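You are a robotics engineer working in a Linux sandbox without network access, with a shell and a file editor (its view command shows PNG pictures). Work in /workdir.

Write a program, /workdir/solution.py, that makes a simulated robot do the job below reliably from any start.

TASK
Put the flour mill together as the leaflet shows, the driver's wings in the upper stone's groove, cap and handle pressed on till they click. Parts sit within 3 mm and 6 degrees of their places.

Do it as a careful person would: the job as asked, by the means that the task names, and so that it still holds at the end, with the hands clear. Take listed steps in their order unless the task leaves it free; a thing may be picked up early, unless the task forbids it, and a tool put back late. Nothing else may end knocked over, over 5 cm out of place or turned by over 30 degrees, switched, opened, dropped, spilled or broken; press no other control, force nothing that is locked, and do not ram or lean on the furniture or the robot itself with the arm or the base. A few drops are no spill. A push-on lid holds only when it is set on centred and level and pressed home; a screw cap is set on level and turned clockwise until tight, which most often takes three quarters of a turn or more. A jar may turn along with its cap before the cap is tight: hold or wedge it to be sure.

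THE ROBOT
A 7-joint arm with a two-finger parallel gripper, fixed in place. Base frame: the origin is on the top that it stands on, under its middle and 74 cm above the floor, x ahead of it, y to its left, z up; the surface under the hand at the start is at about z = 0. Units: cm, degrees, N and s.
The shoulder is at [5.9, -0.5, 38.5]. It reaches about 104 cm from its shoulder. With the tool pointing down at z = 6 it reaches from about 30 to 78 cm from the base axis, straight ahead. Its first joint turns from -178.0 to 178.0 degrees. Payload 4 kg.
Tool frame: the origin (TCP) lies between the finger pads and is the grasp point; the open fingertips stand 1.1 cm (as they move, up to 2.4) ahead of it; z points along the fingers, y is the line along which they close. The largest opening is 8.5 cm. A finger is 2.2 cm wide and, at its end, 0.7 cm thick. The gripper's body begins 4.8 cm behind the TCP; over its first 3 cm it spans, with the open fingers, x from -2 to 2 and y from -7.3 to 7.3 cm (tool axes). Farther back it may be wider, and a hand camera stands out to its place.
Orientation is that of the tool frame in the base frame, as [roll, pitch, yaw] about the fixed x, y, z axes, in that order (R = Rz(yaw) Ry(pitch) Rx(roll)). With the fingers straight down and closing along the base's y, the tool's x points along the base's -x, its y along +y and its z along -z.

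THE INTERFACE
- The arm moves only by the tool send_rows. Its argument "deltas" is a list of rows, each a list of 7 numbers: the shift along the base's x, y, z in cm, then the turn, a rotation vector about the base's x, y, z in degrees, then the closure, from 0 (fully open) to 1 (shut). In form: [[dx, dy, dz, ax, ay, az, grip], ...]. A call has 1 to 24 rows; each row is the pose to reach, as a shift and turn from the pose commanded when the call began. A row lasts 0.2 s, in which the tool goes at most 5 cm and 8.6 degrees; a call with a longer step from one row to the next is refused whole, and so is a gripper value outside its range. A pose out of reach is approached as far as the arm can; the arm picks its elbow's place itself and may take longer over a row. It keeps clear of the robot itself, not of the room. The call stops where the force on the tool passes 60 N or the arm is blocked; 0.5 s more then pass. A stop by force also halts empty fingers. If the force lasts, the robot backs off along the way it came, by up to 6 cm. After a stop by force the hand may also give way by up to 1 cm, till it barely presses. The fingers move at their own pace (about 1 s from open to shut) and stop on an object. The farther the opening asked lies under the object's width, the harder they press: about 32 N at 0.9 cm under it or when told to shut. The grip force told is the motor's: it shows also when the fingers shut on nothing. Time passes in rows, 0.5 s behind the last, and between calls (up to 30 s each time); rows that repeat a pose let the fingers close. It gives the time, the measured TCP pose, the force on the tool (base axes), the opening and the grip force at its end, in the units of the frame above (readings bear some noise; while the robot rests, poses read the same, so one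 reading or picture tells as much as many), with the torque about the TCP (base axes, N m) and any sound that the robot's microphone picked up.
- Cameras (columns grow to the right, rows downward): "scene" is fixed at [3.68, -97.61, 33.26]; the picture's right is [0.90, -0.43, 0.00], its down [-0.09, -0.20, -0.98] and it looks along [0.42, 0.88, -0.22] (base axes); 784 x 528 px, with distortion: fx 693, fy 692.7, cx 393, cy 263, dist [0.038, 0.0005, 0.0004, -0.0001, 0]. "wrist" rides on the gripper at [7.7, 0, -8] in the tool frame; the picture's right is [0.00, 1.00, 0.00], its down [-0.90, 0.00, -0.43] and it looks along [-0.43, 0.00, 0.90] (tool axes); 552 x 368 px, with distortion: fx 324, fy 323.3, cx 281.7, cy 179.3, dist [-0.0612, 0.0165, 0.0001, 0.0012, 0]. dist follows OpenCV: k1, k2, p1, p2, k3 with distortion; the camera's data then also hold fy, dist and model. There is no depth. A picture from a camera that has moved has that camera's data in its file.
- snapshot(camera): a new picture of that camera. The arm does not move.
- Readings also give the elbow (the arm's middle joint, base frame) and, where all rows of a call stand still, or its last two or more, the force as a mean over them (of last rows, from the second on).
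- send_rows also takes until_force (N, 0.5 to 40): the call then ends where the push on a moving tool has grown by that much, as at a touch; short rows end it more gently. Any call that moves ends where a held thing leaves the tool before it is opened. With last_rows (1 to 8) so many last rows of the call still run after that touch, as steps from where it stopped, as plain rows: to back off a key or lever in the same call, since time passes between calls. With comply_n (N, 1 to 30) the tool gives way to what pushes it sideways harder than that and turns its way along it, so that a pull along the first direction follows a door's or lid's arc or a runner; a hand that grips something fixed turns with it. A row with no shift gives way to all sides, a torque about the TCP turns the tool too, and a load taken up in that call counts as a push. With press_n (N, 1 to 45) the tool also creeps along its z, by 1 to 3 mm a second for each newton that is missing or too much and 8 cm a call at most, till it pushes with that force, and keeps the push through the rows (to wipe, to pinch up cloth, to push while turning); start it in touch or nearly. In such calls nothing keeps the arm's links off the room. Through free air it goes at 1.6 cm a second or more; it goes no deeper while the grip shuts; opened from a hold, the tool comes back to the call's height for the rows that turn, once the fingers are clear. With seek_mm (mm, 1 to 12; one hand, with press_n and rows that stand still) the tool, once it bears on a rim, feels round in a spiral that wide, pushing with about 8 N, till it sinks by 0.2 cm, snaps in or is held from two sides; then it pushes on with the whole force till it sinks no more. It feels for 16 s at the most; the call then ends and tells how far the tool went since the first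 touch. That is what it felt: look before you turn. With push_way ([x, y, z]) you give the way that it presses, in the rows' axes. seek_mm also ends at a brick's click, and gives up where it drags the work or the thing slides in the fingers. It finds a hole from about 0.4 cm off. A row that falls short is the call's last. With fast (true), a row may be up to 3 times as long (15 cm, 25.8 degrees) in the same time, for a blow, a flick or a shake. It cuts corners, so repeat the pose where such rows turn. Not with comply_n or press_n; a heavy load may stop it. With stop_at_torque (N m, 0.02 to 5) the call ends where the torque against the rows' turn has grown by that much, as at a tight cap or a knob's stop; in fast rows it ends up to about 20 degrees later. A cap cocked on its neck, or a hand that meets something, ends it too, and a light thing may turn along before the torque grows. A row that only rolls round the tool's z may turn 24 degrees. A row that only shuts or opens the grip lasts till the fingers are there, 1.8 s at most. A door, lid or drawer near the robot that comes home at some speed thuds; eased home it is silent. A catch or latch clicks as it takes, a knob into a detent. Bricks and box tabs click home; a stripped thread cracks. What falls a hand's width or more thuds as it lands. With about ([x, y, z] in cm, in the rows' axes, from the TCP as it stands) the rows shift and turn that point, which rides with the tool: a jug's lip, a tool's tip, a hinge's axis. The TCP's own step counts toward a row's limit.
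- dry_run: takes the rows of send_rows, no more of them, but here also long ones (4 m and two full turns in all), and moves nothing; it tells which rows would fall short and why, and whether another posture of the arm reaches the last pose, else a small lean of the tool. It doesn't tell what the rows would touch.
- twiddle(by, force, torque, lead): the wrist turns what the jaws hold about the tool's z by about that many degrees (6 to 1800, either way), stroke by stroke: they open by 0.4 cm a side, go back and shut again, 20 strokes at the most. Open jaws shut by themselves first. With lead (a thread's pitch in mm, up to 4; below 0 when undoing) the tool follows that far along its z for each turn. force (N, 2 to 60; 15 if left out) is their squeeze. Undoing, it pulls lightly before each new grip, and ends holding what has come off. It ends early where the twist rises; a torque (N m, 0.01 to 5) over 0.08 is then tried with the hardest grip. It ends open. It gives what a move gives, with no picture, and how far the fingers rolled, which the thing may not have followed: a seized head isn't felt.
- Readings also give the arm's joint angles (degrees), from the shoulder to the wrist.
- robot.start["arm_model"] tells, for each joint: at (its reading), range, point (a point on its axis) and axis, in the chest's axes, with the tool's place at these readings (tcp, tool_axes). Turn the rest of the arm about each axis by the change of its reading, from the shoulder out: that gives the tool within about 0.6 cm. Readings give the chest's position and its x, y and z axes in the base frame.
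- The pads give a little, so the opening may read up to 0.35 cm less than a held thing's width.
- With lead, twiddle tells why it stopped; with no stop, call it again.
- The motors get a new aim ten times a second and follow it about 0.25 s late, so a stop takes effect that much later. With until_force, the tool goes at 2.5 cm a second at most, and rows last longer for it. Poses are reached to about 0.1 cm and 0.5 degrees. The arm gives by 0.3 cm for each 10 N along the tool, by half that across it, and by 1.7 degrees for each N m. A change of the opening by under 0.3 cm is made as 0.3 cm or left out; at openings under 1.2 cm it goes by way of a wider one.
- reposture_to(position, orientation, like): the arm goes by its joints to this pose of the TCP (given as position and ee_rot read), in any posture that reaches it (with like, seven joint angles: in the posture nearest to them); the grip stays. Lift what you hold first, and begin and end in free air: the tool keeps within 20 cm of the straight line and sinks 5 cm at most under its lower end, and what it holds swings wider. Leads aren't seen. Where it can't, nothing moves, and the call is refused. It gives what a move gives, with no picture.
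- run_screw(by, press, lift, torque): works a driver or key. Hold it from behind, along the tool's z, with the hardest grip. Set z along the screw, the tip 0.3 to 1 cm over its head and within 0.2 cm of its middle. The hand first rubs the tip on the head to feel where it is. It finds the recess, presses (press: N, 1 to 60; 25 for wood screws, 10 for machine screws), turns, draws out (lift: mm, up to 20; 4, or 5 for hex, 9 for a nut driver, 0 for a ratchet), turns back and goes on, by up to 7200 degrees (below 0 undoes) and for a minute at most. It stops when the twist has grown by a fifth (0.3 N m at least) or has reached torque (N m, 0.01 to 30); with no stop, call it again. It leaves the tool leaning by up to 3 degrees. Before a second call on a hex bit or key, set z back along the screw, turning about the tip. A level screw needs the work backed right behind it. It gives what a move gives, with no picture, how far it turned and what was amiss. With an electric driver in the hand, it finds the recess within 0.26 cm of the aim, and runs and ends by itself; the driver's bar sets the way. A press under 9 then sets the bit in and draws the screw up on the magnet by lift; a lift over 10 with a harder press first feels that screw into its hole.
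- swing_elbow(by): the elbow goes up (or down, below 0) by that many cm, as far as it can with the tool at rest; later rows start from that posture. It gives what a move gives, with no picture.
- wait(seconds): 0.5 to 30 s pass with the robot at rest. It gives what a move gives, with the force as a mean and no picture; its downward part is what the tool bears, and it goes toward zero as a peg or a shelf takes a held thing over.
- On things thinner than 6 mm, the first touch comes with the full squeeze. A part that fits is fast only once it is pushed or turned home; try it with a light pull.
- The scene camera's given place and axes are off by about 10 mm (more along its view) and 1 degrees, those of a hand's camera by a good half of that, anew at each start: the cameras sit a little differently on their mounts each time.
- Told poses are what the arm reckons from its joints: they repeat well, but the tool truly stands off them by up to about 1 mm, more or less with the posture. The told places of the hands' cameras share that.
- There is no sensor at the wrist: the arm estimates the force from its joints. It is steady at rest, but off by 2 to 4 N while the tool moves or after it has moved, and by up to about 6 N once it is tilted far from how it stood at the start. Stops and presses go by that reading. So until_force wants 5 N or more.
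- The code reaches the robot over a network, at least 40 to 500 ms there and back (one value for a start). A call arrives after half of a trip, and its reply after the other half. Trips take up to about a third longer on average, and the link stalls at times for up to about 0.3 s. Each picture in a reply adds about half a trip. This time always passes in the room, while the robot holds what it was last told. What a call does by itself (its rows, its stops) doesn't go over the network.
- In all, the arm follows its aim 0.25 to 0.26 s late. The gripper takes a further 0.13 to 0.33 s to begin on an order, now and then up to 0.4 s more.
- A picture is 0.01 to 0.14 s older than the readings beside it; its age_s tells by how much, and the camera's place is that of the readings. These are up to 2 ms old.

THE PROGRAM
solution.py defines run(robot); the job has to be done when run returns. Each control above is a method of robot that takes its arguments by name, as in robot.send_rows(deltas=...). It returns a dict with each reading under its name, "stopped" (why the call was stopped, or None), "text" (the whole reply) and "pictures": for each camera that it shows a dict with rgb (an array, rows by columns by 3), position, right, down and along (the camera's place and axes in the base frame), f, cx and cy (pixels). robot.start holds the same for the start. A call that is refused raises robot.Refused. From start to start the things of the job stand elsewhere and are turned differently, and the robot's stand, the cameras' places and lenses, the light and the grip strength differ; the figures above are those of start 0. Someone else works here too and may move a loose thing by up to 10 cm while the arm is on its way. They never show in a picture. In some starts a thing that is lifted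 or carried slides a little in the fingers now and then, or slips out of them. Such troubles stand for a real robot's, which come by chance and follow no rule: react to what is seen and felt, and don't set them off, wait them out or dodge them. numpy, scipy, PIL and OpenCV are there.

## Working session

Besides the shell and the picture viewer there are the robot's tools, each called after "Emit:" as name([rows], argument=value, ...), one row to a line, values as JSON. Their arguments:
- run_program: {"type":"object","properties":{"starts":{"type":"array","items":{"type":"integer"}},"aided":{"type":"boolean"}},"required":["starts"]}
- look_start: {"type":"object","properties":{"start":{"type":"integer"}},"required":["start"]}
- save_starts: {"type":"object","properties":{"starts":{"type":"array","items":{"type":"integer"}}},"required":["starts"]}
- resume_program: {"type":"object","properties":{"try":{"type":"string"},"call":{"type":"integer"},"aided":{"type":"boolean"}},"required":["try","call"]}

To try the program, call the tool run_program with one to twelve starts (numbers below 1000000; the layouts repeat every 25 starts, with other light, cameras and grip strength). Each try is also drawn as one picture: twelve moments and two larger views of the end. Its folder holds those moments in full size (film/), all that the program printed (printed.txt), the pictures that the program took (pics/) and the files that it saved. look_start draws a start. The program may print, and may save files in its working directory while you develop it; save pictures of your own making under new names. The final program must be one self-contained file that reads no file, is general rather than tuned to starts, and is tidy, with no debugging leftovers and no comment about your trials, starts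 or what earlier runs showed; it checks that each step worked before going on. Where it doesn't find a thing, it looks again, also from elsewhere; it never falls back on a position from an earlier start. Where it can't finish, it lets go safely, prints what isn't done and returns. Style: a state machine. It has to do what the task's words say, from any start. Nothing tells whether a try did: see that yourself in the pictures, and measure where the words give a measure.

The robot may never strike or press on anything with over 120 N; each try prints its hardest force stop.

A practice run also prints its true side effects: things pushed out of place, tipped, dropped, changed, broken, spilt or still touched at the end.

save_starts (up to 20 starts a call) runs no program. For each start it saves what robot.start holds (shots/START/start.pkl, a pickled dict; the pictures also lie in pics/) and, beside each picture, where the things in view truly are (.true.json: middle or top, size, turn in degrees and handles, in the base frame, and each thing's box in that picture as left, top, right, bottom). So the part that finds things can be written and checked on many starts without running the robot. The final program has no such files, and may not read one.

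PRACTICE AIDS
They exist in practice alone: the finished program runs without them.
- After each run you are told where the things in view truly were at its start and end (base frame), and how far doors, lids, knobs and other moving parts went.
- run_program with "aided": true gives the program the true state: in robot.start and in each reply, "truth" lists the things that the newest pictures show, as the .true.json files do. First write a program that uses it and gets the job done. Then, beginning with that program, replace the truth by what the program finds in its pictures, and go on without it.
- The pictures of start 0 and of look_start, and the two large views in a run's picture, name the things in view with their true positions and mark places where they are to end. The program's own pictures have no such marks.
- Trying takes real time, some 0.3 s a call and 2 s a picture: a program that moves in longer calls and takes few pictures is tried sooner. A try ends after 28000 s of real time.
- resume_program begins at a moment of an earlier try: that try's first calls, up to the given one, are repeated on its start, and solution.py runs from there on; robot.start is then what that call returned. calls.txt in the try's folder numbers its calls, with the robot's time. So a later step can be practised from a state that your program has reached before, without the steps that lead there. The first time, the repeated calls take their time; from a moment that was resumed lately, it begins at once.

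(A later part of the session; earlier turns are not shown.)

```bash
cd /workdir && cat src/n_job.py
```

```text
# ----------------------------------------------------------------------------
# The job, as a state machine
# ----------------------------------------------------------------------------

# seat: the part's pose in the mill's frame. entry: how far from the seat it first meets anything.
# guide: the part that it has to line up with there. bed: the part that it lines up with in the end.
# short: how far from the seat the fingers take it. snug: within that of the seat, a touch means that it is on.
# finish: the state that brings it home once it is let go. way: the side from which it comes.
Step = namedtuple("Step", "name seat entry guide bed short snug finish way", defaults=(0.0, 0.35, "check", Z))
SPINDLE_FOOT = 4.0
SPINDLE_TIP = SPINDLE_FOOT + SPINDLE_LENGTH


def threaded(name, height, guide, bed, **more):
    return Step(name, shift(z=height), SPINDLE_TIP - height, guide, bed, **more)


STEPS = [
    Step("bed stone", shift(z=DECK), BUSH_TOP - DECK, "housing", "housing"),
    Step("runner stone", shift(z=DECK + STONE), 0.0, "housing", "housing"),
    Step("spindle", shift(z=SPINDLE_FOOT), DECK + 2 * STONE - SPINDLE_FOOT, "housing", "housing", snug=2.6),
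    threaded("driver", 9.8, "spindle", "runner stone"),
    threaded("spring", 12.2, "spindle", "driver"),
    threaded("hoop", DECK, "housing", "runner stone", short=2.2, snug=4.7, finish="rock"),
    threaded("hopper", 11.0, "hoop", "hoop"),
    threaded("bar", 14.9, "spindle", "hopper"),
    threaded("crank", 16.6, "spindle", "bar"),
    threaded("cap", 18.2, "spindle", "spindle", snug=0.8, finish="click"),
    Step("handle", shift(PIN_AT, 0, 17.4), PIN_TOP - 0.8, "crank", "crank", snug=0.8, finish="click"),
    Step("drawer", shift(0, FRONT, SILL), 7.8, "housing", "housing", short=2.9, snug=3.5, finish="shut", way=-Y),
]
HOVER, SLIDE, TOUCH = 1.3, 2.0, 7.0
MOST_SETBACKS, MOST_PECKS, MOST_PUSHES, MOST_NUDGES, MOST_PARKS = 12, 24, 24, 3, 4


class Job(Scout):
    """Each state is a method that does one thing, checks it, and names the next state."""

    def __init__(self, robot):
        super().__init__(robot)
        self.step, self.done = STEPS[0], []
        self.setbacks, self.trouble, self.shunned = 0, None, []
        self.nudges, self.parks = Counter(), Counter()
        self.clicks_before, self.mill_in_doubt = 0, False
        self.grip = self.source = self.target = None
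        self.parking = False
        self.turned, self.drop = np.eye(4), 0.0

    @property
    def next_look(self):
        return "inspect" if self.step.name in self.done else "check"

    @property
    def clicked(self):
        return self.arm.clicks > self.clicks_before

    @property
    def entry(self):
        return 0.0 if self.parking else self.step.entry

    @property
    def way(self):
        return Z if self.parking else self.world.at["housing"][:3, :3] @ self.step.way

    def run(self, state="start"):
        while state != "end":
            dbg("==", state, self.step.name); checkpoint(self, state)  #dbg
            try:
                state = getattr(self, state)()
            except Exception as trouble:
                dbg("!! setback", state, trouble if isinstance(trouble, Setback) else "CRASH " + __import__("traceback").format_exc())  #dbg
                self.setbacks, self.trouble = self.setbacks + 1, f"{self.step.name}: {trouble}"
                state = "recover" if self.setbacks <= MOST_SETBACKS else "give_up"

    def count_setback(self):
        """Notes a setback that the state itself has an answer to."""
        self.setbacks += 1
        if self.setbacks > MOST_SETBACKS:
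            raise Setback("it has been tried too often")

    def mill_frame(self, name):
        """The mill's frame as a seated part has it: moved to that part's axis at its top, and turned with it."""
        housing, part = self.world.at["housing"], PARTS[name]
        local = inverse(housing) @ self.world.at[name]
        top = apply(local, (0, 0, part.shape.corners[:, 2].max()))
        return housing @ shift(*top[:2]) @ turn(z=wrap(heading(local[:3, 0]), part.period) if part.period else 0)

    def track(self, height):
        """The pose of the part on its way down, at a height over its seat."""
        if self.parking:
            return raised(self.target.at, height)
        step = self.step
        high = step.entry - 1.9
        low = max(high - 1.5, 0.3 * high)
        share = np.interp(height, (low, high), (0, 1)) if high > 0 else 1
        frame = between(self.mill_frame(step.bed), self.mill_frame(step.guide), share)
        return pose(self.way * height + Z * min(height / 10, 0.2) * (1 - self.way[2])) @ frame @ step.seat @ self.turned

    def height(self):
        """How far the held part is over its seat."""
        return (self.arm.tool @ self.in_hand - self.track(0))[:3, 3] @ self.way

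    def on_mill(self, at):
        """Whether a part at this pose is over the place where it belongs."""
        seat = self.world.at["housing"] @ self.step.seat
        return np.linalg.norm(at[:2, 3] - seat[:2, 3]) < 2.5 and at[2, 3] > seat[2, 3] - 1.5

    def holding(self):
        return abs(self.arm.opening - self.grip.width) < max(0.25, 0.15 * self.grip.width)

    def must_hold(self):
        if not self.holding():
            raise Setback("it is not in the fingers")

    def start(self):
        self.survey(20 * (self.setbacks % 3) - 60 * (self.setbacks % 3 == 2))
        return "locate"

    def locate(self):
        if len(self.done) >= LIMIT: return "end"  #dbg
        self.passed_over = ("housing", *self.done)
        if self.mill_in_doubt:
            self.find_mill()
        if len(self.done) == len(STEPS):
            return "inspect"
        self.step = STEPS[len(self.done)]
        name, enough = self.step.name, SURE - 0.04 if self.setbacks > 1 else FOUND
        if not (name in self.world.at and self.measure(name) > enough or self.find(name)):
            raise Setback("it is not to be seen")
        return "plan"

    def move_mill(self, to):
        """Notes a new pose of the housing. What is on it goes along."""
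        move = to @ inverse(self.world.at["housing"])
        for name in ("housing", *self.done):
            self.world.at[name] = move @ self.world.at[name]

    def find_mill(self):
        before = self.world.at["housing"]
        found = self.measure("housing") > FOUND or self.find("housing")
        now, self.world.at["housing"] = self.world.at.get("housing"), before
        if not found:
            raise Setback("the mill is not to be seen")
        self.move_mill(now if now[:3, 0] @ before[:3, 0] > 0 else now @ shift(y=-2.5) @ turn(z=180))
        self.mill_in_doubt = False

    def see_mill(self, views):
        """Makes sure that the mill still stands where it stood, give or take a little."""
        shape, views = PARTS["housing"].shape, self.screened(views, "housing")
        belief = leeway((0.1, 0.1, 0.01), (0.01, 0.01, 0.3))
        at = fit(shape, self.world.at["housing"], views, belief, (3, 2, 1.5, 1, 1))[0]
        dbg("mill", likeness(shape, at, views), err("housing", at))  #dbg
        if likeness(shape, at, views)[0] < FOUND - 0.1:
            self.find_mill()
        else:
            self.move_mill(at)

    def mill_has_moved(self, view):
        """Whether a picture that should show the housing fairly well shows it gone from its place."""
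        shape, at, views = PARTS["housing"].shape, self.world.at["housing"], self.screened([view], "housing")
        return view.open_to(apply(at, shape.specks)).mean() > 0.22 and not stays(shape, at, views, 10.0, 0.14)

    def plan(self):
        step, self.parking = self.step, False
        self.drop = 0.0 if self.on_mill(self.world.at[step.name]) else step.short
        goal = pose(self.way * self.drop) @ self.world.at["housing"] @ step.seat
        move = plan_move(self.world, step.name, goal, step.entry * self.way[2] + HOVER, self.shunned)
        if move is None:
            return "make_room"
        self.grip, self.source, self.target, self.parking = move
        self.parks[step.name] += self.parking
        if self.parking and self.parks[step.name] > MOST_PARKS:
            self.shunned.append(self.grip)
            self.count_setback()
        self.turned, self.drop = (np.eye(4), 0.0) if self.parking else (inverse(goal) @ self.target.at, self.drop)
        dbg("plan", self.grip.cost, self.grip.tool[:3, 3], self.source.cost, stance(self.source.tool), self.source.opening, self.target.cost, stance(self.target.tool), self.target.opening, self.parking)  #dbg
        return "pick"

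    def make_room(self):
        """Where no grip will do, looks at the loose parts next to the wanted one, and sets one of them aside."""
        world, wanted = self.world, self.step.name
        self.count_setback()

        def distance(step):
            shape = PARTS[step.name].shape
            return cloud_gap(world.at[step.name], shape.bounds, apply(world.at[wanted], PARTS[wanted].shape.cloud), 9)

        loose = [step for step in STEPS if step.name in world.at and step.name not in (wanted, "spindle", *self.done)]
        for step in sorted((step for step in loose if distance(step) < 4), key=distance):
            before = distance(step)
            if self.measure(step.name) < FOUND:
                del world.at[step.name]
            if step.name not in world.at or distance(step) > before + 0.5:
                return "plan"
            move = plan_aside(world, step.name)
            if move:
                self.grip, self.source, self.target, self.parking = move
                self.step, self.turned, self.drop = step, np.eye(4), 0.0
                return "pick"
        return "locate"

    def grasp(self, above):
        """Comes down on the part from a height, if it is still where it was seen, and closes the fingers on it."""
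        name, arm, grip = self.step.name, self.arm, self.grip
        shape, at, up = PARTS[name].shape, self.source.at, way_up(self.source.tool)
        self.go(within_reach(pose(up * above) @ self.source.tool))
        arm.open_to(self.source.opening)
        views = self.screened([self.snap()], name)
        at = fit(shape, at, views, leeway((0.1, 0.1, 0.04), (0.3, 0.3, 1)), (3, 2, 1.5, 1, 1))[0]
        dbg("before pick", likeness(shape, at, views), change(self.source.at, at)); show("pick", views, shape, at)  #dbg
        if name not in self.done and not stays(shape, at, views, 2.0, 0.22):
            raise Setback("it has moved")
        tool = at @ grip.tool
        if not (arm.line(pose(up * 3) @ tool, 1.0, until_force=12) and arm.line(tool, 0.3, until_force=9)):
            if apart(arm.tool, tool) > 0.45:
                self.shunned.append(grip)
                raise Setback("the fingers met something")
        arm.open_to(0)
        off = apply(inverse(arm.tool), tool[:3, 3])
        dbg("gripped", arm.opening, grip.width, off)  #dbg
        if not self.holding():
            self.shunned.append(grip)
            raise Setback("the fingers did not close on it")
        self.held, self.in_hand = name, shift(off[0], 0, off[2]) @ inverse(grip.tool)

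    def pick(self):
        at = self.source.at
        clear = self.entry + HOVER + SLIDE - (at[2, 3] - self.track(0)[2, 3]) if self.on_mill(at) else 0.0
        self.grasp(max(5.0, clear))
        self.clicks_before = self.arm.clicks
        self.arm.move_by(way_up(self.source.tool) * max(6.0, clear), 0.6)
        if not self.holding():
            self.shunned.append(self.grip)
            raise Setback("it did not come up with the fingers")
        return "carry"

    def see_held(self, earlier=()):
        """Finds how the part sits between the pads, from a new picture and earlier ones. Gives the picture."""
        part, view = PARTS[self.held], self.snap()
        self.must_hold()
        views = [each.taken_from(view.tool) for each in earlier] + self.screened([view], self.held)
        at = find_held(part, view.tool @ self.in_hand, self.grip, views)
        dbg("held", likeness(part.shape, at, views)[0], change(view.tool @ self.in_hand @ pose(self.grip.centre), at @ pose(self.grip.centre)), err(self.held, at)); show("held", views[-1:], part.shape, at)  #dbg
        self.in_hand = inverse(view.tool) @ at
        return view

    def see_guide(self, views):
        """Sets the place of the guide right, by the pictures that also show the held part."""
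        name, world = self.step.guide, self.world
        shape, before = PARTS[name].shape, world.at[name]
        if name == "spindle":
            self.see_spindle(views, 0.3)
        else:
            belief = leeway((0.08, 0.08, 0.02), (0.05, 0.05, 0.3))
            world.at[name] = fit(shape, before, self.screened(views, name), belief, (3, 2, 1.5, 1, 1))[0]
        dbg("guide", likeness(shape, world.at[name], views), change(before @ shift(z=shape.corners[:, 2].max()), world.at[name] @ shift(z=shape.corners[:, 2].max())), err(name, world.at[name])); show("guide", views[-1:], shape, world.at[name])  #dbg

    def see_spindle(self, views, lean):
        """Finds how the seated spindle leans and is turned."""
        shape, at = PARTS["spindle"].shape, self.world.at["spindle"]
        views, belief = self.screened(views, "spindle"), leeway((0.02, 0.02, 0.03), (lean, lean, 3 * lean))
        starts = [nudged(at, np.r_[0, 0, 0, step]) for step in lattice(1.5 * lean, 1.0)]
        fits = [fit(shape, start, views, belief, (3, 2, 1.5, 1, 1), STILL[0], at)[0] for start in starts]
        self.world.at["spindle"] = max(fits, key=lambda at: likeness(shape, at, views)[0])

    def carry(self):
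        self.go(within_reach(raised(self.track(self.entry + HOVER), SLIDE) @ inverse(self.in_hand)), 3.0)
        return "align"

    def align(self):
        views = [self.see_held()]
        if not (self.parking or self.setbacks) and self.mill_has_moved(views[0]):
            return "put_back"
        for _ in range(3):
            self.arm.line(self.track(self.entry + HOVER) @ inverse(self.in_hand), 0.5)
            before = self.in_hand
            views = [views[-1], self.see_held(views[-1:])]
            if apart(before, self.in_hand) < 0.3:
                break
        if not self.parking:
            self.see_guide(views)
        self.arm.line(self.track(self.entry + 0.7) @ inverse(self.in_hand), 0.3, until_force=TOUCH)
        return "insert"

    def descend(self, down_to, aside):
        """Lowers the held part along its track, a little aside of it, till it touches. False if it did."""
        start = self.height()
        heights = np.linspace(start, down_to, 2 + int(abs(start - down_to) / 0.14))[1:]
        fading = np.clip((heights + 1) / start, 0, 1) if start > 1 else np.ones(len(heights))
        poses = [nudged(self.track(height), aside * share) for height, share in zip(heights, fading)]
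        free = self.arm.follow([at @ inverse(self.in_hand) for at in poses], until_force=TOUCH)
        dbg("  descend", free, self.height(), aside, self.arm.force, self.arm.clicks)  #dbg
        self.must_hold()
        return free

    def rub(self):
        """Slides and turns the caught part to and fro under a light push, so that it can drop in."""
        at, phases = self.track(self.height() - 0.15), np.linspace(0, 2 * math.pi, 72)
        across = self.mill_frame(self.step.bed)[:3, 1]
        self.arm.follow([nudged(at, np.r_[across * 0.18 * math.sin(phase), Z * 2.5 * math.sin(6 * phase)])
                         @ inverse(self.in_hand) for phase in phases], until_force=15)

    def insert(self):
        """Lowers the part to its seat. Where it catches, lifts it a hair and tries again beside that place."""
        aside, pecks, caught, snug = np.zeros(6), 0, math.inf, 0.35 if self.parking else self.step.snug
        for _ in range(MOST_PECKS):
            if self.descend(self.drop or -1.0, aside) and not self.drop:
                self.see_held()
                if self.height() < -0.7 and not self.parking:
                    raise Setback("it finds nothing to rest on")
            if self.height() < max(snug, self.drop + 0.2):
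                return "release"
            if self.height() < caught - 0.4:
                pecks = 0
            if pecks % 8 == 0:
                self.see_held()
                if self.height() < snug or self.parking:
                    return "release"
            caught, pecks = self.height(), pecks + 1
            if self.held == "driver" and caught < 1.1 and pecks % 2:
                aside = np.zeros(6)
                self.rub()
                continue
            spread = (0.12 if caught > self.entry - 0.5 or self.held == "spindle" else 0.06) * math.sqrt(pecks)
            aside = np.r_[apply(swing(Z, self.way) @ turn(z=137.5 * pecks), (spread, 0, 0)),
                          Z * (0, 1, -1)[pecks % 3] * min(pecks / 2, 5) * max(self.way[2], 0.2)]
            self.arm.move_by(self.way * 0.35, 0.35)
            self.arm.line(nudged(self.track(caught + 0.35), aside) @ inverse(self.in_hand), 0.3)
        if caught < min(SLIDE, self.entry - 1.0):
            return "release"
        raise Setback("it does not go in")

    def let_go(self):
        arm, name = self.arm, self.held
        self.world.at[name] = arm.tool @ self.in_hand
        arm.open_to(self.target.opening)
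        self.held = None
        arm.move_by(way_up(arm.tool) * max(5.0, self.entry * self.way[2] + 1.0), 0.8)
        arm.open_to(FULL_OPENING)

    def release(self):
        self.let_go()
        return "locate" if self.parking else self.step.finish

    def put_back(self):
        """Frees the hand, so as to look for the mill afresh."""
        self.target, self.parking, self.drop, self.mill_in_doubt = self.source, True, 0.0, True
        self.count_setback()
        return "carry"

    def proud(self):
        """How far from its seat the part is thought to be."""
        return (self.world.at[self.step.name] - self.track(0))[:3, 3] @ self.way

    def best_pushers(self, choices, opening):
        """Of several sets of tool poses, given in the frame of the seated part, the set that suits the arm best."""
        home, cloud, spin = self.track(0), self.world.cloud(self.step.name), self.arm.stance()[5]

        def cost(tool):
            cramped = max(1.0 - self.world.room(tool, opening, cloud), 0)
            return effort(tool) + 10 * cramped + abs(stance(tool)[5] - spin) / 200

        return min(([home @ each for each in choice] for choice in choices), key=lambda tools: sum(map(cost, tools)))

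    def rock(self):
        """Works the snug hoop down over the stones, with the open fingertips on one side and the other in turn."""
        arm, on_rim = self.arm, shift(3.5, 0, 5.4) @ turn(y=25) @ shift(-1.1, 0, fingertip(FULL_OPENING))
        tools = self.best_pushers([[turn(z=yaw + side) @ on_rim @ turn(z=side + spin) @ DOWN for side in (0, 180)]
                                   for yaw in range(0, 180, 15) for spin in (0, 180)], FULL_OPENING)
        sides, gains, lead = [self.proud()] * 2, [1.0, 1.0], 1.0
        for k in range(MOST_PUSHES):
            side = k % 2
            self.go(raised(tools[side], max(sides) + 1.4))
            arm.line(raised(tools[side], max(min(sides) - lead, -1.1)), 0.3, until_force=36)
            height = (arm.tool - tools[side])[2, 3]
            dbg("  rock", height, arm.force)  #dbg
            gains[side], sides[side] = sides[side] - height, height
            lead += 0.2 * (gains[side] < 0.4)
            arm.move_by(Z * 2.5, 0.8)
            self.world.at["hoop"] = self.track(max(*sides, 0))
            if max(gains) < 0.15 and (max(sides) < 0.2 or lead > 2.2):
                break
        return "check"

    def click(self):
        """Presses the part home with the shut fingertips, harder each time, till it clicks."""
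        arm, top = self.arm, PARTS[self.step.name].shape.corners[:, 2].max()
        tool, = self.best_pushers([[shift(z=top + fingertip(0)) @ turn(z=yaw) @ DOWN] for yaw in range(0, 360, 15)], 0)
        arm.open_to(0)
        self.go(raised(tool, self.proud() + 1.4))
        arm.line(raised(tool, -1.0), 0.2, until_force=TOUCH)
        dbg("  touch", (arm.tool - tool)[2, 3], arm.force, arm.clicks)  #dbg
        for force in (9, 13, 17, 21, 26, 31, 38, 45):
            if not self.clicked:
                arm.follow([arm.aim] * 6, press_n=force)
                dbg("  press", force, (arm.tool - tool)[2, 3], arm.force, arm.clicks)  #dbg
        self.world.at[self.step.name] = self.track(max((arm.tool - tool)[2, 3], 0))
        arm.move_by(Z * 5, 0.8)
        arm.open_to(FULL_OPENING)
        return "check"

    def shut(self):
        """Pushes the drawer in by its knob, with the side of the shut fingers."""
        arm = self.arm
        tool, = self.best_pushers([[shift(0, -3.4, 0.7) @ turn(x=lean) @ turn(z=yaw) @ DOWN @ shift(z=-fingertip(0))]
                                   for lean in (0, 10, 20) for yaw in (-90, 90)], 0)
        arm.open_to(0)
        self.go(pose(self.way * (self.proud() + 1.6)) @ tool)
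        arm.line(pose(self.way * -0.8) @ tool, 0.2, until_force=TOUCH)
        dbg("  touch", (arm.tool - tool)[:3, 3] @ self.way, arm.force, arm.clicks)  #dbg
        self.world.at["drawer"] = self.track(max((arm.tool - tool)[:3, 3] @ self.way, 0))
        arm.move_by(self.way * 2, 0.8)
        arm.move_by(Z * 6)
        arm.open_to(FULL_OPENING)
        return self.next_look

    def check(self):
        """Looks whether the part sits in its place."""
        name, world = self.step.name, self.world
        shape, left_at = PARTS[name].shape, world.at[name]
        world.at[name] = self.track(0)
        centre = apply(world.at[name], shape.middle)
        if "spindle" in self.done + [name] and name != "drawer":
            centre = (centre + apply(world.at["spindle"], (0, 0, SPINDLE_LENGTH))) / 2
        views = self.look(centre, 22, 38, 3, name)
        self.see_mill(views)
        views, seat, guesses = self.screened(views, name), self.track(0), []
        for height in np.arange(0, self.entry + 1, 0.4):
            moves = lattice(0.6, 0.15)
            scores = likeness(shape, self.track(height), views, moves, 0.1)
            guesses.append((scores.max(), pose(moves[scores.argmax()]) @ self.track(height)))
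        starts = [left_at, seat] + [at for _, at in leading(guesses, 2)]
        fits = [fit(shape, at, views, leeway(0.3, 3), (3, 2, 2, 1.5, 1.5, 1, 1))[0] for at in starts]
        score, at = max(((likeness(shape, at, views)[0], at) for at in fits), key=score_of)
        world.at[name] = at
        if "spindle" in self.done + [name]:
            self.see_spindle(views, 1.0)
            dbg("spindle", change(np.eye(4), inverse(world.at["housing"]) @ world.at["spindle"]), err("spindle", world.at["spindle"]))  #dbg
        dbg("check", score, self.misfit(self.step), err(name, at)); show("check", views, shape, at, [(PARTS["spindle"].shape, world.at["spindle"])])  #dbg
        if score < FOUND - 0.08:
            self.count_setback()
            world.at[name] = left_at
            if not self.find(name):
                world.at[name] = left_at
                raise Setback("it is not to be seen")
            return "plan"
        return self.verdict()

    def verdict(self):
        """Says how to go on from where the part was just seen."""
        step = self.step
        aside, height = self.misfit(step)
        if step.finish == "click":
            home = self.clicked
        else:
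            home = height < 0.35 and aside < (0.2 if step.finish == "shut" else 1.3)
        if not home:
            self.count_setback()
            beside = np.linalg.norm((self.track(self.proud()) - self.world.at[step.name])[:3, 3])
            return step.finish if step.finish != "check" and beside < 1.2 and self.proud() < step.snug else "plan"
        if step.name == "runner stone" and self.wants_nudge(step):
            return "straighten"
        self.done.append(step.name)
        self.setbacks, self.shunned = 0, []
        self.world.pile = DECK + STONE * min(len(self.done), 2)
        return "locate"

    def true_place(self, step, at):
        """Of the poses in which a part is in its place, the nearest to a pose."""
        seat, period = self.world.at["housing"] @ step.seat, PARTS[step.name].period
        yaw = heading((inverse(seat) @ at)[:3, 0])
        return seat @ turn(z=yaw - wrap(yaw, period) if period else yaw)

    def misfit(self, step):
        """How far any point of a part is beside its place, and how far above or below."""
        at, corners = self.world.at[step.name], PARTS[step.name].shape.corners
        off = apply(at, corners) - apply(self.true_place(step, at), corners)
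        return np.array([np.linalg.norm(off[:, :2], axis=1).max(), np.abs(off[:, 2]).max()])

    def wants_nudge(self, step):
        return self.misfit(step)[0] > 0.22 and self.nudges[step.name] < MOST_NUDGES

    def straighten(self):
        """Pinches a part that is on but out of true, and slides it to its place."""
        step, world = self.step, self.world
        self.nudges[step.name] += 1
        site = Site(world, PARTS[step.name], world.at[step.name], world.cloud(step.name))
        _, self.grip, self.source, self.target = best_move(site, site, self.shunned)
        if self.grip is None:
            return self.next_look
        dbg("plan", self.grip.cost, self.grip.tool[:3, 3], self.source.cost, stance(self.source.tool), self.source.opening)  #dbg
        self.grasp(5.0)
        self.see_held()
        at = self.arm.tool @ self.in_hand
        move = change(at, self.true_place(step, at)) * (1, 1, 0, 0, 0, 1)
        self.arm.line(nudged(self.arm.tool, move, at[:3, 3]), 0.1, until_force=TOUCH)
        dbg("nudged", move, self.arm.force, self.arm.stopped)  #dbg
        self.let_go()
        return self.next_look

    def inspect(self):
        """Looks the whole mill over, and has what is out of true set right."""
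        world, steps = self.world, {step.name: step for step in STEPS}
        views = self.look(apply(world.at["housing"], (1.5, -1.5, 13)), 27, 35, 3)
        views += self.look(apply(world.at["housing"], (0, FRONT, 6)), 26, 40, 1, "drawer")
        self.see_mill(views)
        astray = []
        for name in ("hoop", "hopper", "bar", "crank", "cap", "handle", "drawer"):
            shape, seen = PARTS[name].shape, self.screened(views, name)
            at = self.mill_frame("crank") @ steps[name].seat if name in ("cap", "handle") else world.at[name]
            at = best_turn(shape, at, seen, 12) if name in ("bar", "crank") else at
            world.at[name] = fit(shape, at, seen, leeway(0.3, (1, 1, 3)), (3, 2, 2, 1.5, 1.5, 1, 1))[0]
            dbg("inspect", name, likeness(shape, world.at[name], seen), self.misfit(steps[name]), err(name, world.at[name]))  #dbg
            if self.misfit(steps[name]).max() > 0.5 or likeness(shape, world.at[name], seen)[0] < 0.12:
                astray.append(name)
        show("inspect", views, PARTS["hopper"].shape + PARTS["housing"].shape.moved(shift(z=-11)), world.at["hopper"], [(PARTS[n].shape, world.at[n]) for n in ("bar", "crank", "cap", "handle", "drawer")])  #dbg
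        for name, state in (("bar", "straighten"), ("cap", "straighten"), ("handle", "straighten"), ("drawer", "shut")):
            if self.wants_nudge(steps[name]):
                self.step = steps[name]
                self.nudges[name] += state == "shut"
                return state
        print("Not quite in place: " + ", ".join(astray) if astray else "The mill is put together.")
        return "end"

    def lift_clear(self):
        """Takes the held part back out the way it went in."""
        if self.way[2] < 0.5 and self.height() < self.entry + 0.5:
            self.arm.line(self.track(self.entry + HOVER) @ inverse(self.in_hand), 0.6, until_force=15)
        self.arm.move_by(Z * np.clip(self.entry + HOVER + SLIDE - self.height(), 2, 16), 0.6, until_force=15)

    def back_off(self):
        """Gets the empty fingers clear of whatever they were at."""
        arm = self.arm
        if self.grip and arm.opening < FULL_OPENING - 0.5:
            arm.open_to(max(arm.opening, min(self.grip.width + 0.8, FULL_OPENING)))
            arm.move_by(way_up(arm.tool) * 6, 0.8, until_force=15)
        arm.open_to(FULL_OPENING)

    def recover(self):
        """Gets the hand clear after a setback, and goes on from what it has or has not in its fingers."""
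        if self.world.unseen_below:
            return "start"
        at = self.arm.tool @ self.in_hand if self.held else None
        if self.held and self.holding():
            if not self.parking and self.on_mill(at) and -0.7 < self.height() < self.step.snug:
                return "release"
            self.lift_clear()
            return "carry" if self.parking or self.setbacks % 2 or self.on_mill(self.source.at) else "put_back"
        self.held = None
        self.back_off()
        if at is None:
            at = self.world.at.get(self.step.name)
        else:
            self.world.at[self.step.name] = raised(at, self.world.ledge(at[None, :3, 3])[0] - at[2, 3])
        return "check" if at is not None and self.on_mill(at) and self.step.name not in self.done else "locate"

    def give_up(self):
        """Sets down what it holds, gets clear, and tells what is left."""
        with suppress(Exception):
            if self.held and self.holding():
                with suppress(Setback):
                    self.lift_clear()
                    self.go(raised(self.source.at, self.entry + HOVER) @ inverse(self.in_hand), 3.0)
                self.arm.move_by(Z * (1 - self.arm.tool[2, 3]), 0.4, until_force=TOUCH)
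                self.let_go()
            self.back_off()
        left = ", ".join(step.name for step in STEPS[len(self.done):]) or "the last look over the mill"
        print(f"Not done: {left} ({self.trouble}).")
        return "end"


def run(robot):
    return dev_run(robot)  #dbg
    Job(robot).run()
```

```bash
cd /workdir && cat src/j_arm.py src/k_eyes.py
```

```text
# ----------------------------------------------------------------------------
# The arm
# ----------------------------------------------------------------------------

def camera_pose(picture):
    return pose(picture["position"], Rotation.from_matrix(
        np.c_[picture["right"], picture["down"], picture["along"]]).as_matrix())


class Arm:
    """Moves the robot. It keeps the latest readings, and the aim: the pose last commanded."""

    def __init__(self, robot):
        self.robot = robot
        self.clicks, self.stuck = 0, False
        self.note(robot.start)
        self.aim = self.tool
        self.closure = 0.0
        self.told_mount = inverse(self.tool) @ camera_pose(robot.start["pictures"]["wrist"])

    def note(self, reply):
        self.tool = pose(reply["position"], Rotation.from_euler("xyz", reply["ee_rot"], degrees=True).as_matrix())
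        self.opening = reply["grip_width"]
        self.force = np.array(reply["contact_force"], float)
        self.joints = reply["joint angles"]
        self.elbow = np.array(reply["elbow"], float)
        self.stopped = reply.get("stopped")
        self.clicks += any(line.startswith("heard") and ("snap" in line or "click" in line)
                           for line in reply.get("text", "").splitlines())

    def stance(self):
        now = stance(self.aim)
        now[5] += 360 * round((self.joints[6] - now[5]) / 360)
        return now

    def follow(self, poses, **stops):
        """Goes through the poses, a row each. False if something stopped it."""
        rows = []
        for before, after in zip([self.aim] + poses, poses):
            step = change(before, after)
            count = math.ceil(max(np.linalg.norm(step[:3]) / 4.8, np.linalg.norm(step[3:]) / 8.2, 1))
            rows += [between(before, after, (k + 1) / count) for k in range(count)]
        for first in range(0, len(rows), 24):
            origin, batch = self.aim, rows[first:first + 24]
            self.note(self.robot.send_rows(deltas=[[*map(float, change(origin, row)), self.closure] for row in batch],
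                                           **stops))
            self.aim = batch[-1]
            if self.stopped and "on the row's line" in self.stopped:
                passed = [between(a, b, k / 8) for a, b in zip([origin] + batch, batch) for k in range(9)]
                self.aim = min(passed, key=lambda aim: apart(aim, self.tool))
            elif self.stopped or "press_n" in stops or "comply_n" in stops:
                self.aim = self.tool
            elif apart(self.aim, self.tool) > 2.0:
                self.aim, self.stopped, self.stuck = self.tool, "it fell short", True
            if self.stopped:
                return False
        return True

    def line(self, goal, pace=1.5, **stops):
        """Goes straight to a pose, by pace cm a row."""
        step = change(self.aim, goal)
        count = math.ceil(max(np.linalg.norm(step[:3]) / pace, np.linalg.norm(step[3:]) / (4 * max(pace, 0.3)), 1))
        return self.follow([between(self.aim, goal, (k + 1) / count) for k in range(count)], **stops)

    def move_by(self, offset, pace=1.5, **stops):
        return self.line(within_reach(pose(offset) @ self.aim), pace, **stops)

    def lift_elbow(self):
        """The elbow drifts aside as the arm moves about; this brings it back on top."""
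        sunk = (elbow_for(self.aim) - self.elbow)[2]
        if sunk > 1.5:
            with suppress(self.robot.Refused):
                self.note(self.robot.swing_elbow(by=float(sunk)))

    def tangled(self):
        """Whether the joints have drifted far from the posture that the plans reckon with."""
        return self.joints[5] < 0 or abs(self.joints[4]) > 150 or abs(self.joints[0] - stance(self.aim)[0]) > 80

    def reposture(self, goal):
        """Goes to a pose by the joints, into the posture that the plans reckon with."""
        angles = Rotation.from_matrix(goal[:3, :3]).as_euler("xyz", degrees=True)
        self.note(self.robot.reposture_to(position=goal[:3, 3].tolist(), orientation=angles.tolist(),
                                          like=joints_for(goal).tolist()))
        self.aim, self.stuck = self.tool, False

    def open_to(self, opening):
        self.closure = float(np.clip(1 - opening / FULL_OPENING, 0, 1))
        self.follow([self.aim] * 3)

    def picture(self):
        """A picture from the hand, at rest in free air, where the aim can be set right by the readings."""
        self.note(self.robot.wait(seconds=0.5))
        picture = self.robot.snapshot(camera="wrist")["pictures"]["wrist"]
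        self.tool = camera_pose(picture) @ inverse(self.told_mount)
        self.aim = between(self.aim, self.tool, 0.5 if apart(self.aim, self.tool) < 0.3 else 1.0)
        return picture


# ----------------------------------------------------------------------------
# Moving about and looking
# ----------------------------------------------------------------------------

PLAINEST_FIRST = ("hopper", "bed stone", "runner stone", "bar", "driver", "cap", "drawer", "hoop", "crank", "spring",
                  "handle")


class Setback(Exception):
    """A step did not go as planned."""


class Scout:
    """Takes the hand from place to place, and keeps the world up to date with what its camera sees."""

    def __init__(self, robot):
        self.arm = Arm(robot)
        self.world = World()
        self.mount = self.arm.told_mount
        self.table = np.zeros(4)
        self.held = None
        self.in_hand = None
        self.passed_over = ()

    def load(self):
        return (PARTS[self.held].shape, self.in_hand) if self.held else None

    def way_to(self, goal):
        return route(self.world, self.arm.stance(), stance(goal), round(self.arm.opening, 1),
                     self.world.cloud(self.held), self.load())

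    def travel(self, goal, pace):
        """Follows a clear way to a pose. False if something stopped it."""
        legs = self.way_to(goal)
        if legs is None:
            raise Setback("no clear way")
        dbg("go", stance(goal), "over", legs[0][1][2], len(legs))  #dbg
        for a, b, bulge in legs:
            pieces = math.ceil(abs(b[5] - a[5]) / 70 + 1e-6) if np.abs(b - a).max() > 0.02 else 0
            for k in range(pieces):
                if not self.arm.follow(leg(a, b, bulge, pace, k / pieces, 1 / pieces)):
                    return False
                self.arm.lift_elbow()
        return True

    def untangle(self):
        """Sets the arm's posture right, high over the table and with the wrist nearly straight."""
        arm = self.arm
        dbg("!! untangle", arm.joints)  #dbg
        arm.move_by(Z * max(37 - arm.aim[2, 3], 0), 3.0, until_force=20)
        bearing, *_, spin = arm.stance()
        neutral = from_stance([np.clip(bearing, -35, 35), 50, 37, 0, -33, np.clip(spin, -120, 120)])
        with suppress(Setback, arm.robot.Refused):
            self.travel(neutral, 3.0)
            if arm.tool[2, 3] > 32:
                arm.reposture(neutral)

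    def go(self, goal, pace=4.5):
        """Goes through free air to a pose."""
        if self.arm.stuck or self.arm.tangled() and not self.held:
            self.untangle()
        if not self.travel(goal, pace):
            raise Setback("stopped on the way: " + self.arm.stopped)

    def snap(self):
        view = View(self.arm.picture(), self.arm.tool, self.mount, self.table)
        view.hand = (hand_shape(self.arm.opening), self.arm.tool)
        view.screens = [view.hand]
        return view

    def screened(self, views, *without):
        for view in views:
            view.screens = [view.hand] + self.world.things(self.held, *without)
            if self.held and self.held not in without:
                view.screens.append((PARTS[self.held].shape, view.tool @ self.in_hand))
        return views

    def look(self, target, distance, slant, count, name=None, eyes=()):
        """Pictures of a place from several sides; if a part is named, with little in front of it."""
        views, eyes, cloud = [], list(eyes), self.world.cloud()
        specks = apply(self.world.at[name], self.world.shapes[name].specks) if name else np.array([target])
        for _ in range(count):
            choices = []
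            for cost, tool in viewpoints(self.mount, np.asarray(target), distance, slant, eyes, self.arm.stance()[5]):
                if len(choices) == 25:
                    break
                if self.world.room(tool, FULL_OPENING, cloud) > 2.0:
                    eye, covered = (tool @ self.mount)[:3, 3], np.zeros(len(specks), bool)
                    for shape, at in self.world.things(name):
                        covered |= hidden(shape, apply(inverse(at), eye), apply(inverse(at), specks))
                    choices.append((cost + 5 * covered.mean(), tool))
            choices.sort(key=lambda choice: choice[0])
            goal = next((tool for _, tool in choices[:6] if self.way_to(tool)), None)
            if goal is None:
                return views + (self.look(target, distance + 6, slant, count - len(views), name, eyes)
                                if distance < 70 else [])
            self.go(goal)
            views.append(self.snap())
            eyes.append(views[-1].eye)
        return views

    def seek(self, name, views, region=True, propped=False):
        """Searches the views for a thing, in a region of the plan. Gives its likeness and pose."""
        part, world = PARTS[name], self.world
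        shape, floor = part.shape, world.ground_of(name)
        free = world.free_plan(name, "peg", *self.passed_over) > 1.0
        if name == "board":
            free &= world.floor(SQUARES).reshape(free.shape) == 0
        amount = plan_map(shape.stuff[0], floor(SQUARES, 0.0) + part.sprawl[:, 2].max() / 2, self.screened(views, name))
        allowed = (free | propped) & (world.table > 2) & region
        spots = likely_spots(part, amount, free, allowed, 3 if shape.radius > 10 else 4)
        score, at = search(part, spots, views, floor, max(3.0, 0.45 * shape.radius), propped)
        dbg("seek", name, score, err(name, at))  #dbg
        return score, at

    def survey(self, aside):
        """Looks round, turned aside by some degrees; learns how the camera sits, and notes where things are."""
        world = self.world = World()
        self.arm.open_to(FULL_OPENING)
        self.arm.move_by(Z * max(38 - self.arm.tool[2, 3], 0), 4)
        views = []
        for bearing, radius, out in ((45, 42, -10), (35, 54, -28), (0, 54, -28), (-35, 54, -28), (-45, 42, -10),
                                     (0, 40, -5)):
            self.go(from_stance([bearing + aside, radius, 47, 0, out, 0]))
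            views.append(self.snap())
        self.table = table_colour(views)
        for view in views:
            view.table = self.table
        world.table = table_top(views)
        region = True
        for name in ("housing", "leaflet"):
            score, at = self.seek(name, views, region)
            if score < FOUND - 0.08:
                raise Setback(f"the {name} is not to be seen")
            world.at[name], region = at, np.linalg.norm(PLAN - at[:2, 3], axis=2) < 45
        world.unseen_below = 17.5
        views += self.calibrate(views)
        self.find_boards(views)
        for board in world.boards:
            eyes = []
            for x, y in ((-7, -7), (7, -7), (7, 7), (-7, 7)):
                views += self.look(apply(board, (x, y, BOARD)), 40, 18, 1, eyes=eyes[-1:])
                eyes.append(views[-1].eye)
        world.table = table_top(self.screened(views))
        facing = world.at["housing"][:3, 0]
        world.wall = facing, (SQUARES[world.table.ravel() > 0] @ facing[:2]).max()
        dbg("wall", world.wall[1] - world.at["housing"][:3, 3] @ facing)  #dbg
        world.at["leaflet"] = settle(PARTS["leaflet"].shape, world.at["leaflet"], self.screened(views, "leaflet"), 1.5)
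        dbg("leaflet", err("leaflet", world.at["leaflet"]))  #dbg
        self.find_boards(views)
        self.find_socket(views)
        for name in 2 * PLAINEST_FIRST:
            if name not in world.at:
                score, at = self.seek(name, views)
                if score > FOUND:
                    world.at[name] = at
        world.unseen_below = 0.0

    def calibrate(self, older):
        """Learns the camera's true place on the hand from close views of the housing, from all round."""
        world, part = self.world, PARTS["housing"]
        views, centre = [], apply(world.at["housing"], (0, -1.25, DECK))
        for distance, slant in ((30, 5), (25, 30), (23, 20), (28, 35), (22, 15), (25, 30), (34, 25)):
            views += self.look(centre, distance, slant, 1, eyes=[view.eye for view in views])
        _, at = search(part, [centre[:2]], self.screened(views, "housing"), world.floor, 2.5)
        self.mount, (world.at["housing"],) = calibrate([(part.shape, on_table(at))], views, self.mount,
                                                       np.geomspace(10, 1, 20))
        for view in older + views:
            view.mounted(self.mount)
        dbg("mount", change(self.arm.told_mount, self.mount), likeness(part.shape, world.at["housing"], views), err("housing", world.at["housing"]))  #dbg
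        return views

    def find_boards(self, views):
        self.world.boards = []
        for _ in range(2):
            score, at = self.seek("board", views)
            if score > FOUND - 0.08:
                self.world.boards.append(settle(PARTS["board"].shape, at, views, 0.5))

    def find_socket(self, views):
        """Finds the corner of a board at which the spindle stands in its socket."""
        shape, moves, guesses = PARTS["spindle"].shape + SOCKET + PEG, lattice(2.4, 0.3), []
        for board, yaw in product(self.world.boards, (0, 90, 180, 270)):
            at = board @ turn(z=yaw) @ SOCKET_AT
            near = clearest(self.screened(views), shape, at, 5)
            scores = likeness(shape, at, near, moves, 0.2)
            guesses.append((scores.max(), pose(moves[scores.argmax()]) @ at))
        score, at = max(guesses, key=score_of, default=(0, None))
        dbg("socket", np.array([g[0] for g in guesses]), err("spindle", at))  #dbg
        if score > 0.25:
            self.world.at.update(socket=at, peg=at, spindle=at)

    def measure(self, name):
        """Looks closely at a loose part where it is thought to be. Gives how well it matches there."""
        part, world = PARTS[name], self.world
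        centre = apply(world.at[name], part.shape.middle)
        if name == "spindle" and world.at[name][2, 2] > 0.9:
            views = self.screened(self.look(centre + 3 * Z, 22, 45, 3, name), name)
            at = max((fit(part.shape, world.at[name] @ turn(z=yaw), views, leeway((0.15, 0.15, 0.1), (2, 2, 20)),
                          about=np.zeros(3))[0] for yaw in (0, 22, 45, 67)),
                     key=lambda at: likeness(part.shape, at, views)[0])
            score = likeness(part.shape, at, views)[0]
        else:
            views = self.screened(self.look(centre, 16 + 1.2 * part.shape.radius, 28, 3, name), name)
            floor = world.ground_of(name)
            score, at = search(part, [centre[:2]], views, floor, 2.0, name != "housing")
            if at is not None:
                score, at = polish(part.shape, at, views, floor)
        dbg("measure", name, score, err(name, at)); show(f"measure {name}", views, part.shape, at)  #dbg
        if score > FOUND:
            world.at[name] = at
        return score

    def find(self, name):
        """Looks for a part that is not where it was thought to be: round about there, then all over the table."""
        world = self.world
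        last, best = world.at.pop(name, None), (FOUND, None)
        grid = SQUARES[(SQUARES % 28 == 0).all(1) & (world.table.ravel() > 0)]
        grid = grid[np.abs(np.linalg.norm(grid - SHOULDER_AT[:2], axis=1) - 60) < 42]
        rounds = [(sorted(grid, key=heading), 1, world.table > -1)]
        if last is not None:
            rounds.insert(0, ([last[:2, 3]], 3, np.linalg.norm(PLAN - last[:2, 3], axis=2) < 20))
        for places, count, region in rounds:
            views = [view for x, y in places for view in self.look((x, y, 2.0), 38, 20, count)]
            for _ in range(3):
                score, at = self.seek(name, views, region, name != "housing")
                if score < FOUND - 0.1:
                    break
                world.at[name] = at
                best = max(best, (self.measure(name), world.at.pop(name)), key=score_of)
                if best[0] > SURE - 0.04:
                    break
                region = region & (np.linalg.norm(PLAN - apply(at, PARTS[name].shape.middle)[:2], axis=2) > 4)
            if best[0] > SURE - 0.04:
                break
        if best[1] is not None:
            world.at[name] = best[1]
        return best[1] is not None
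```

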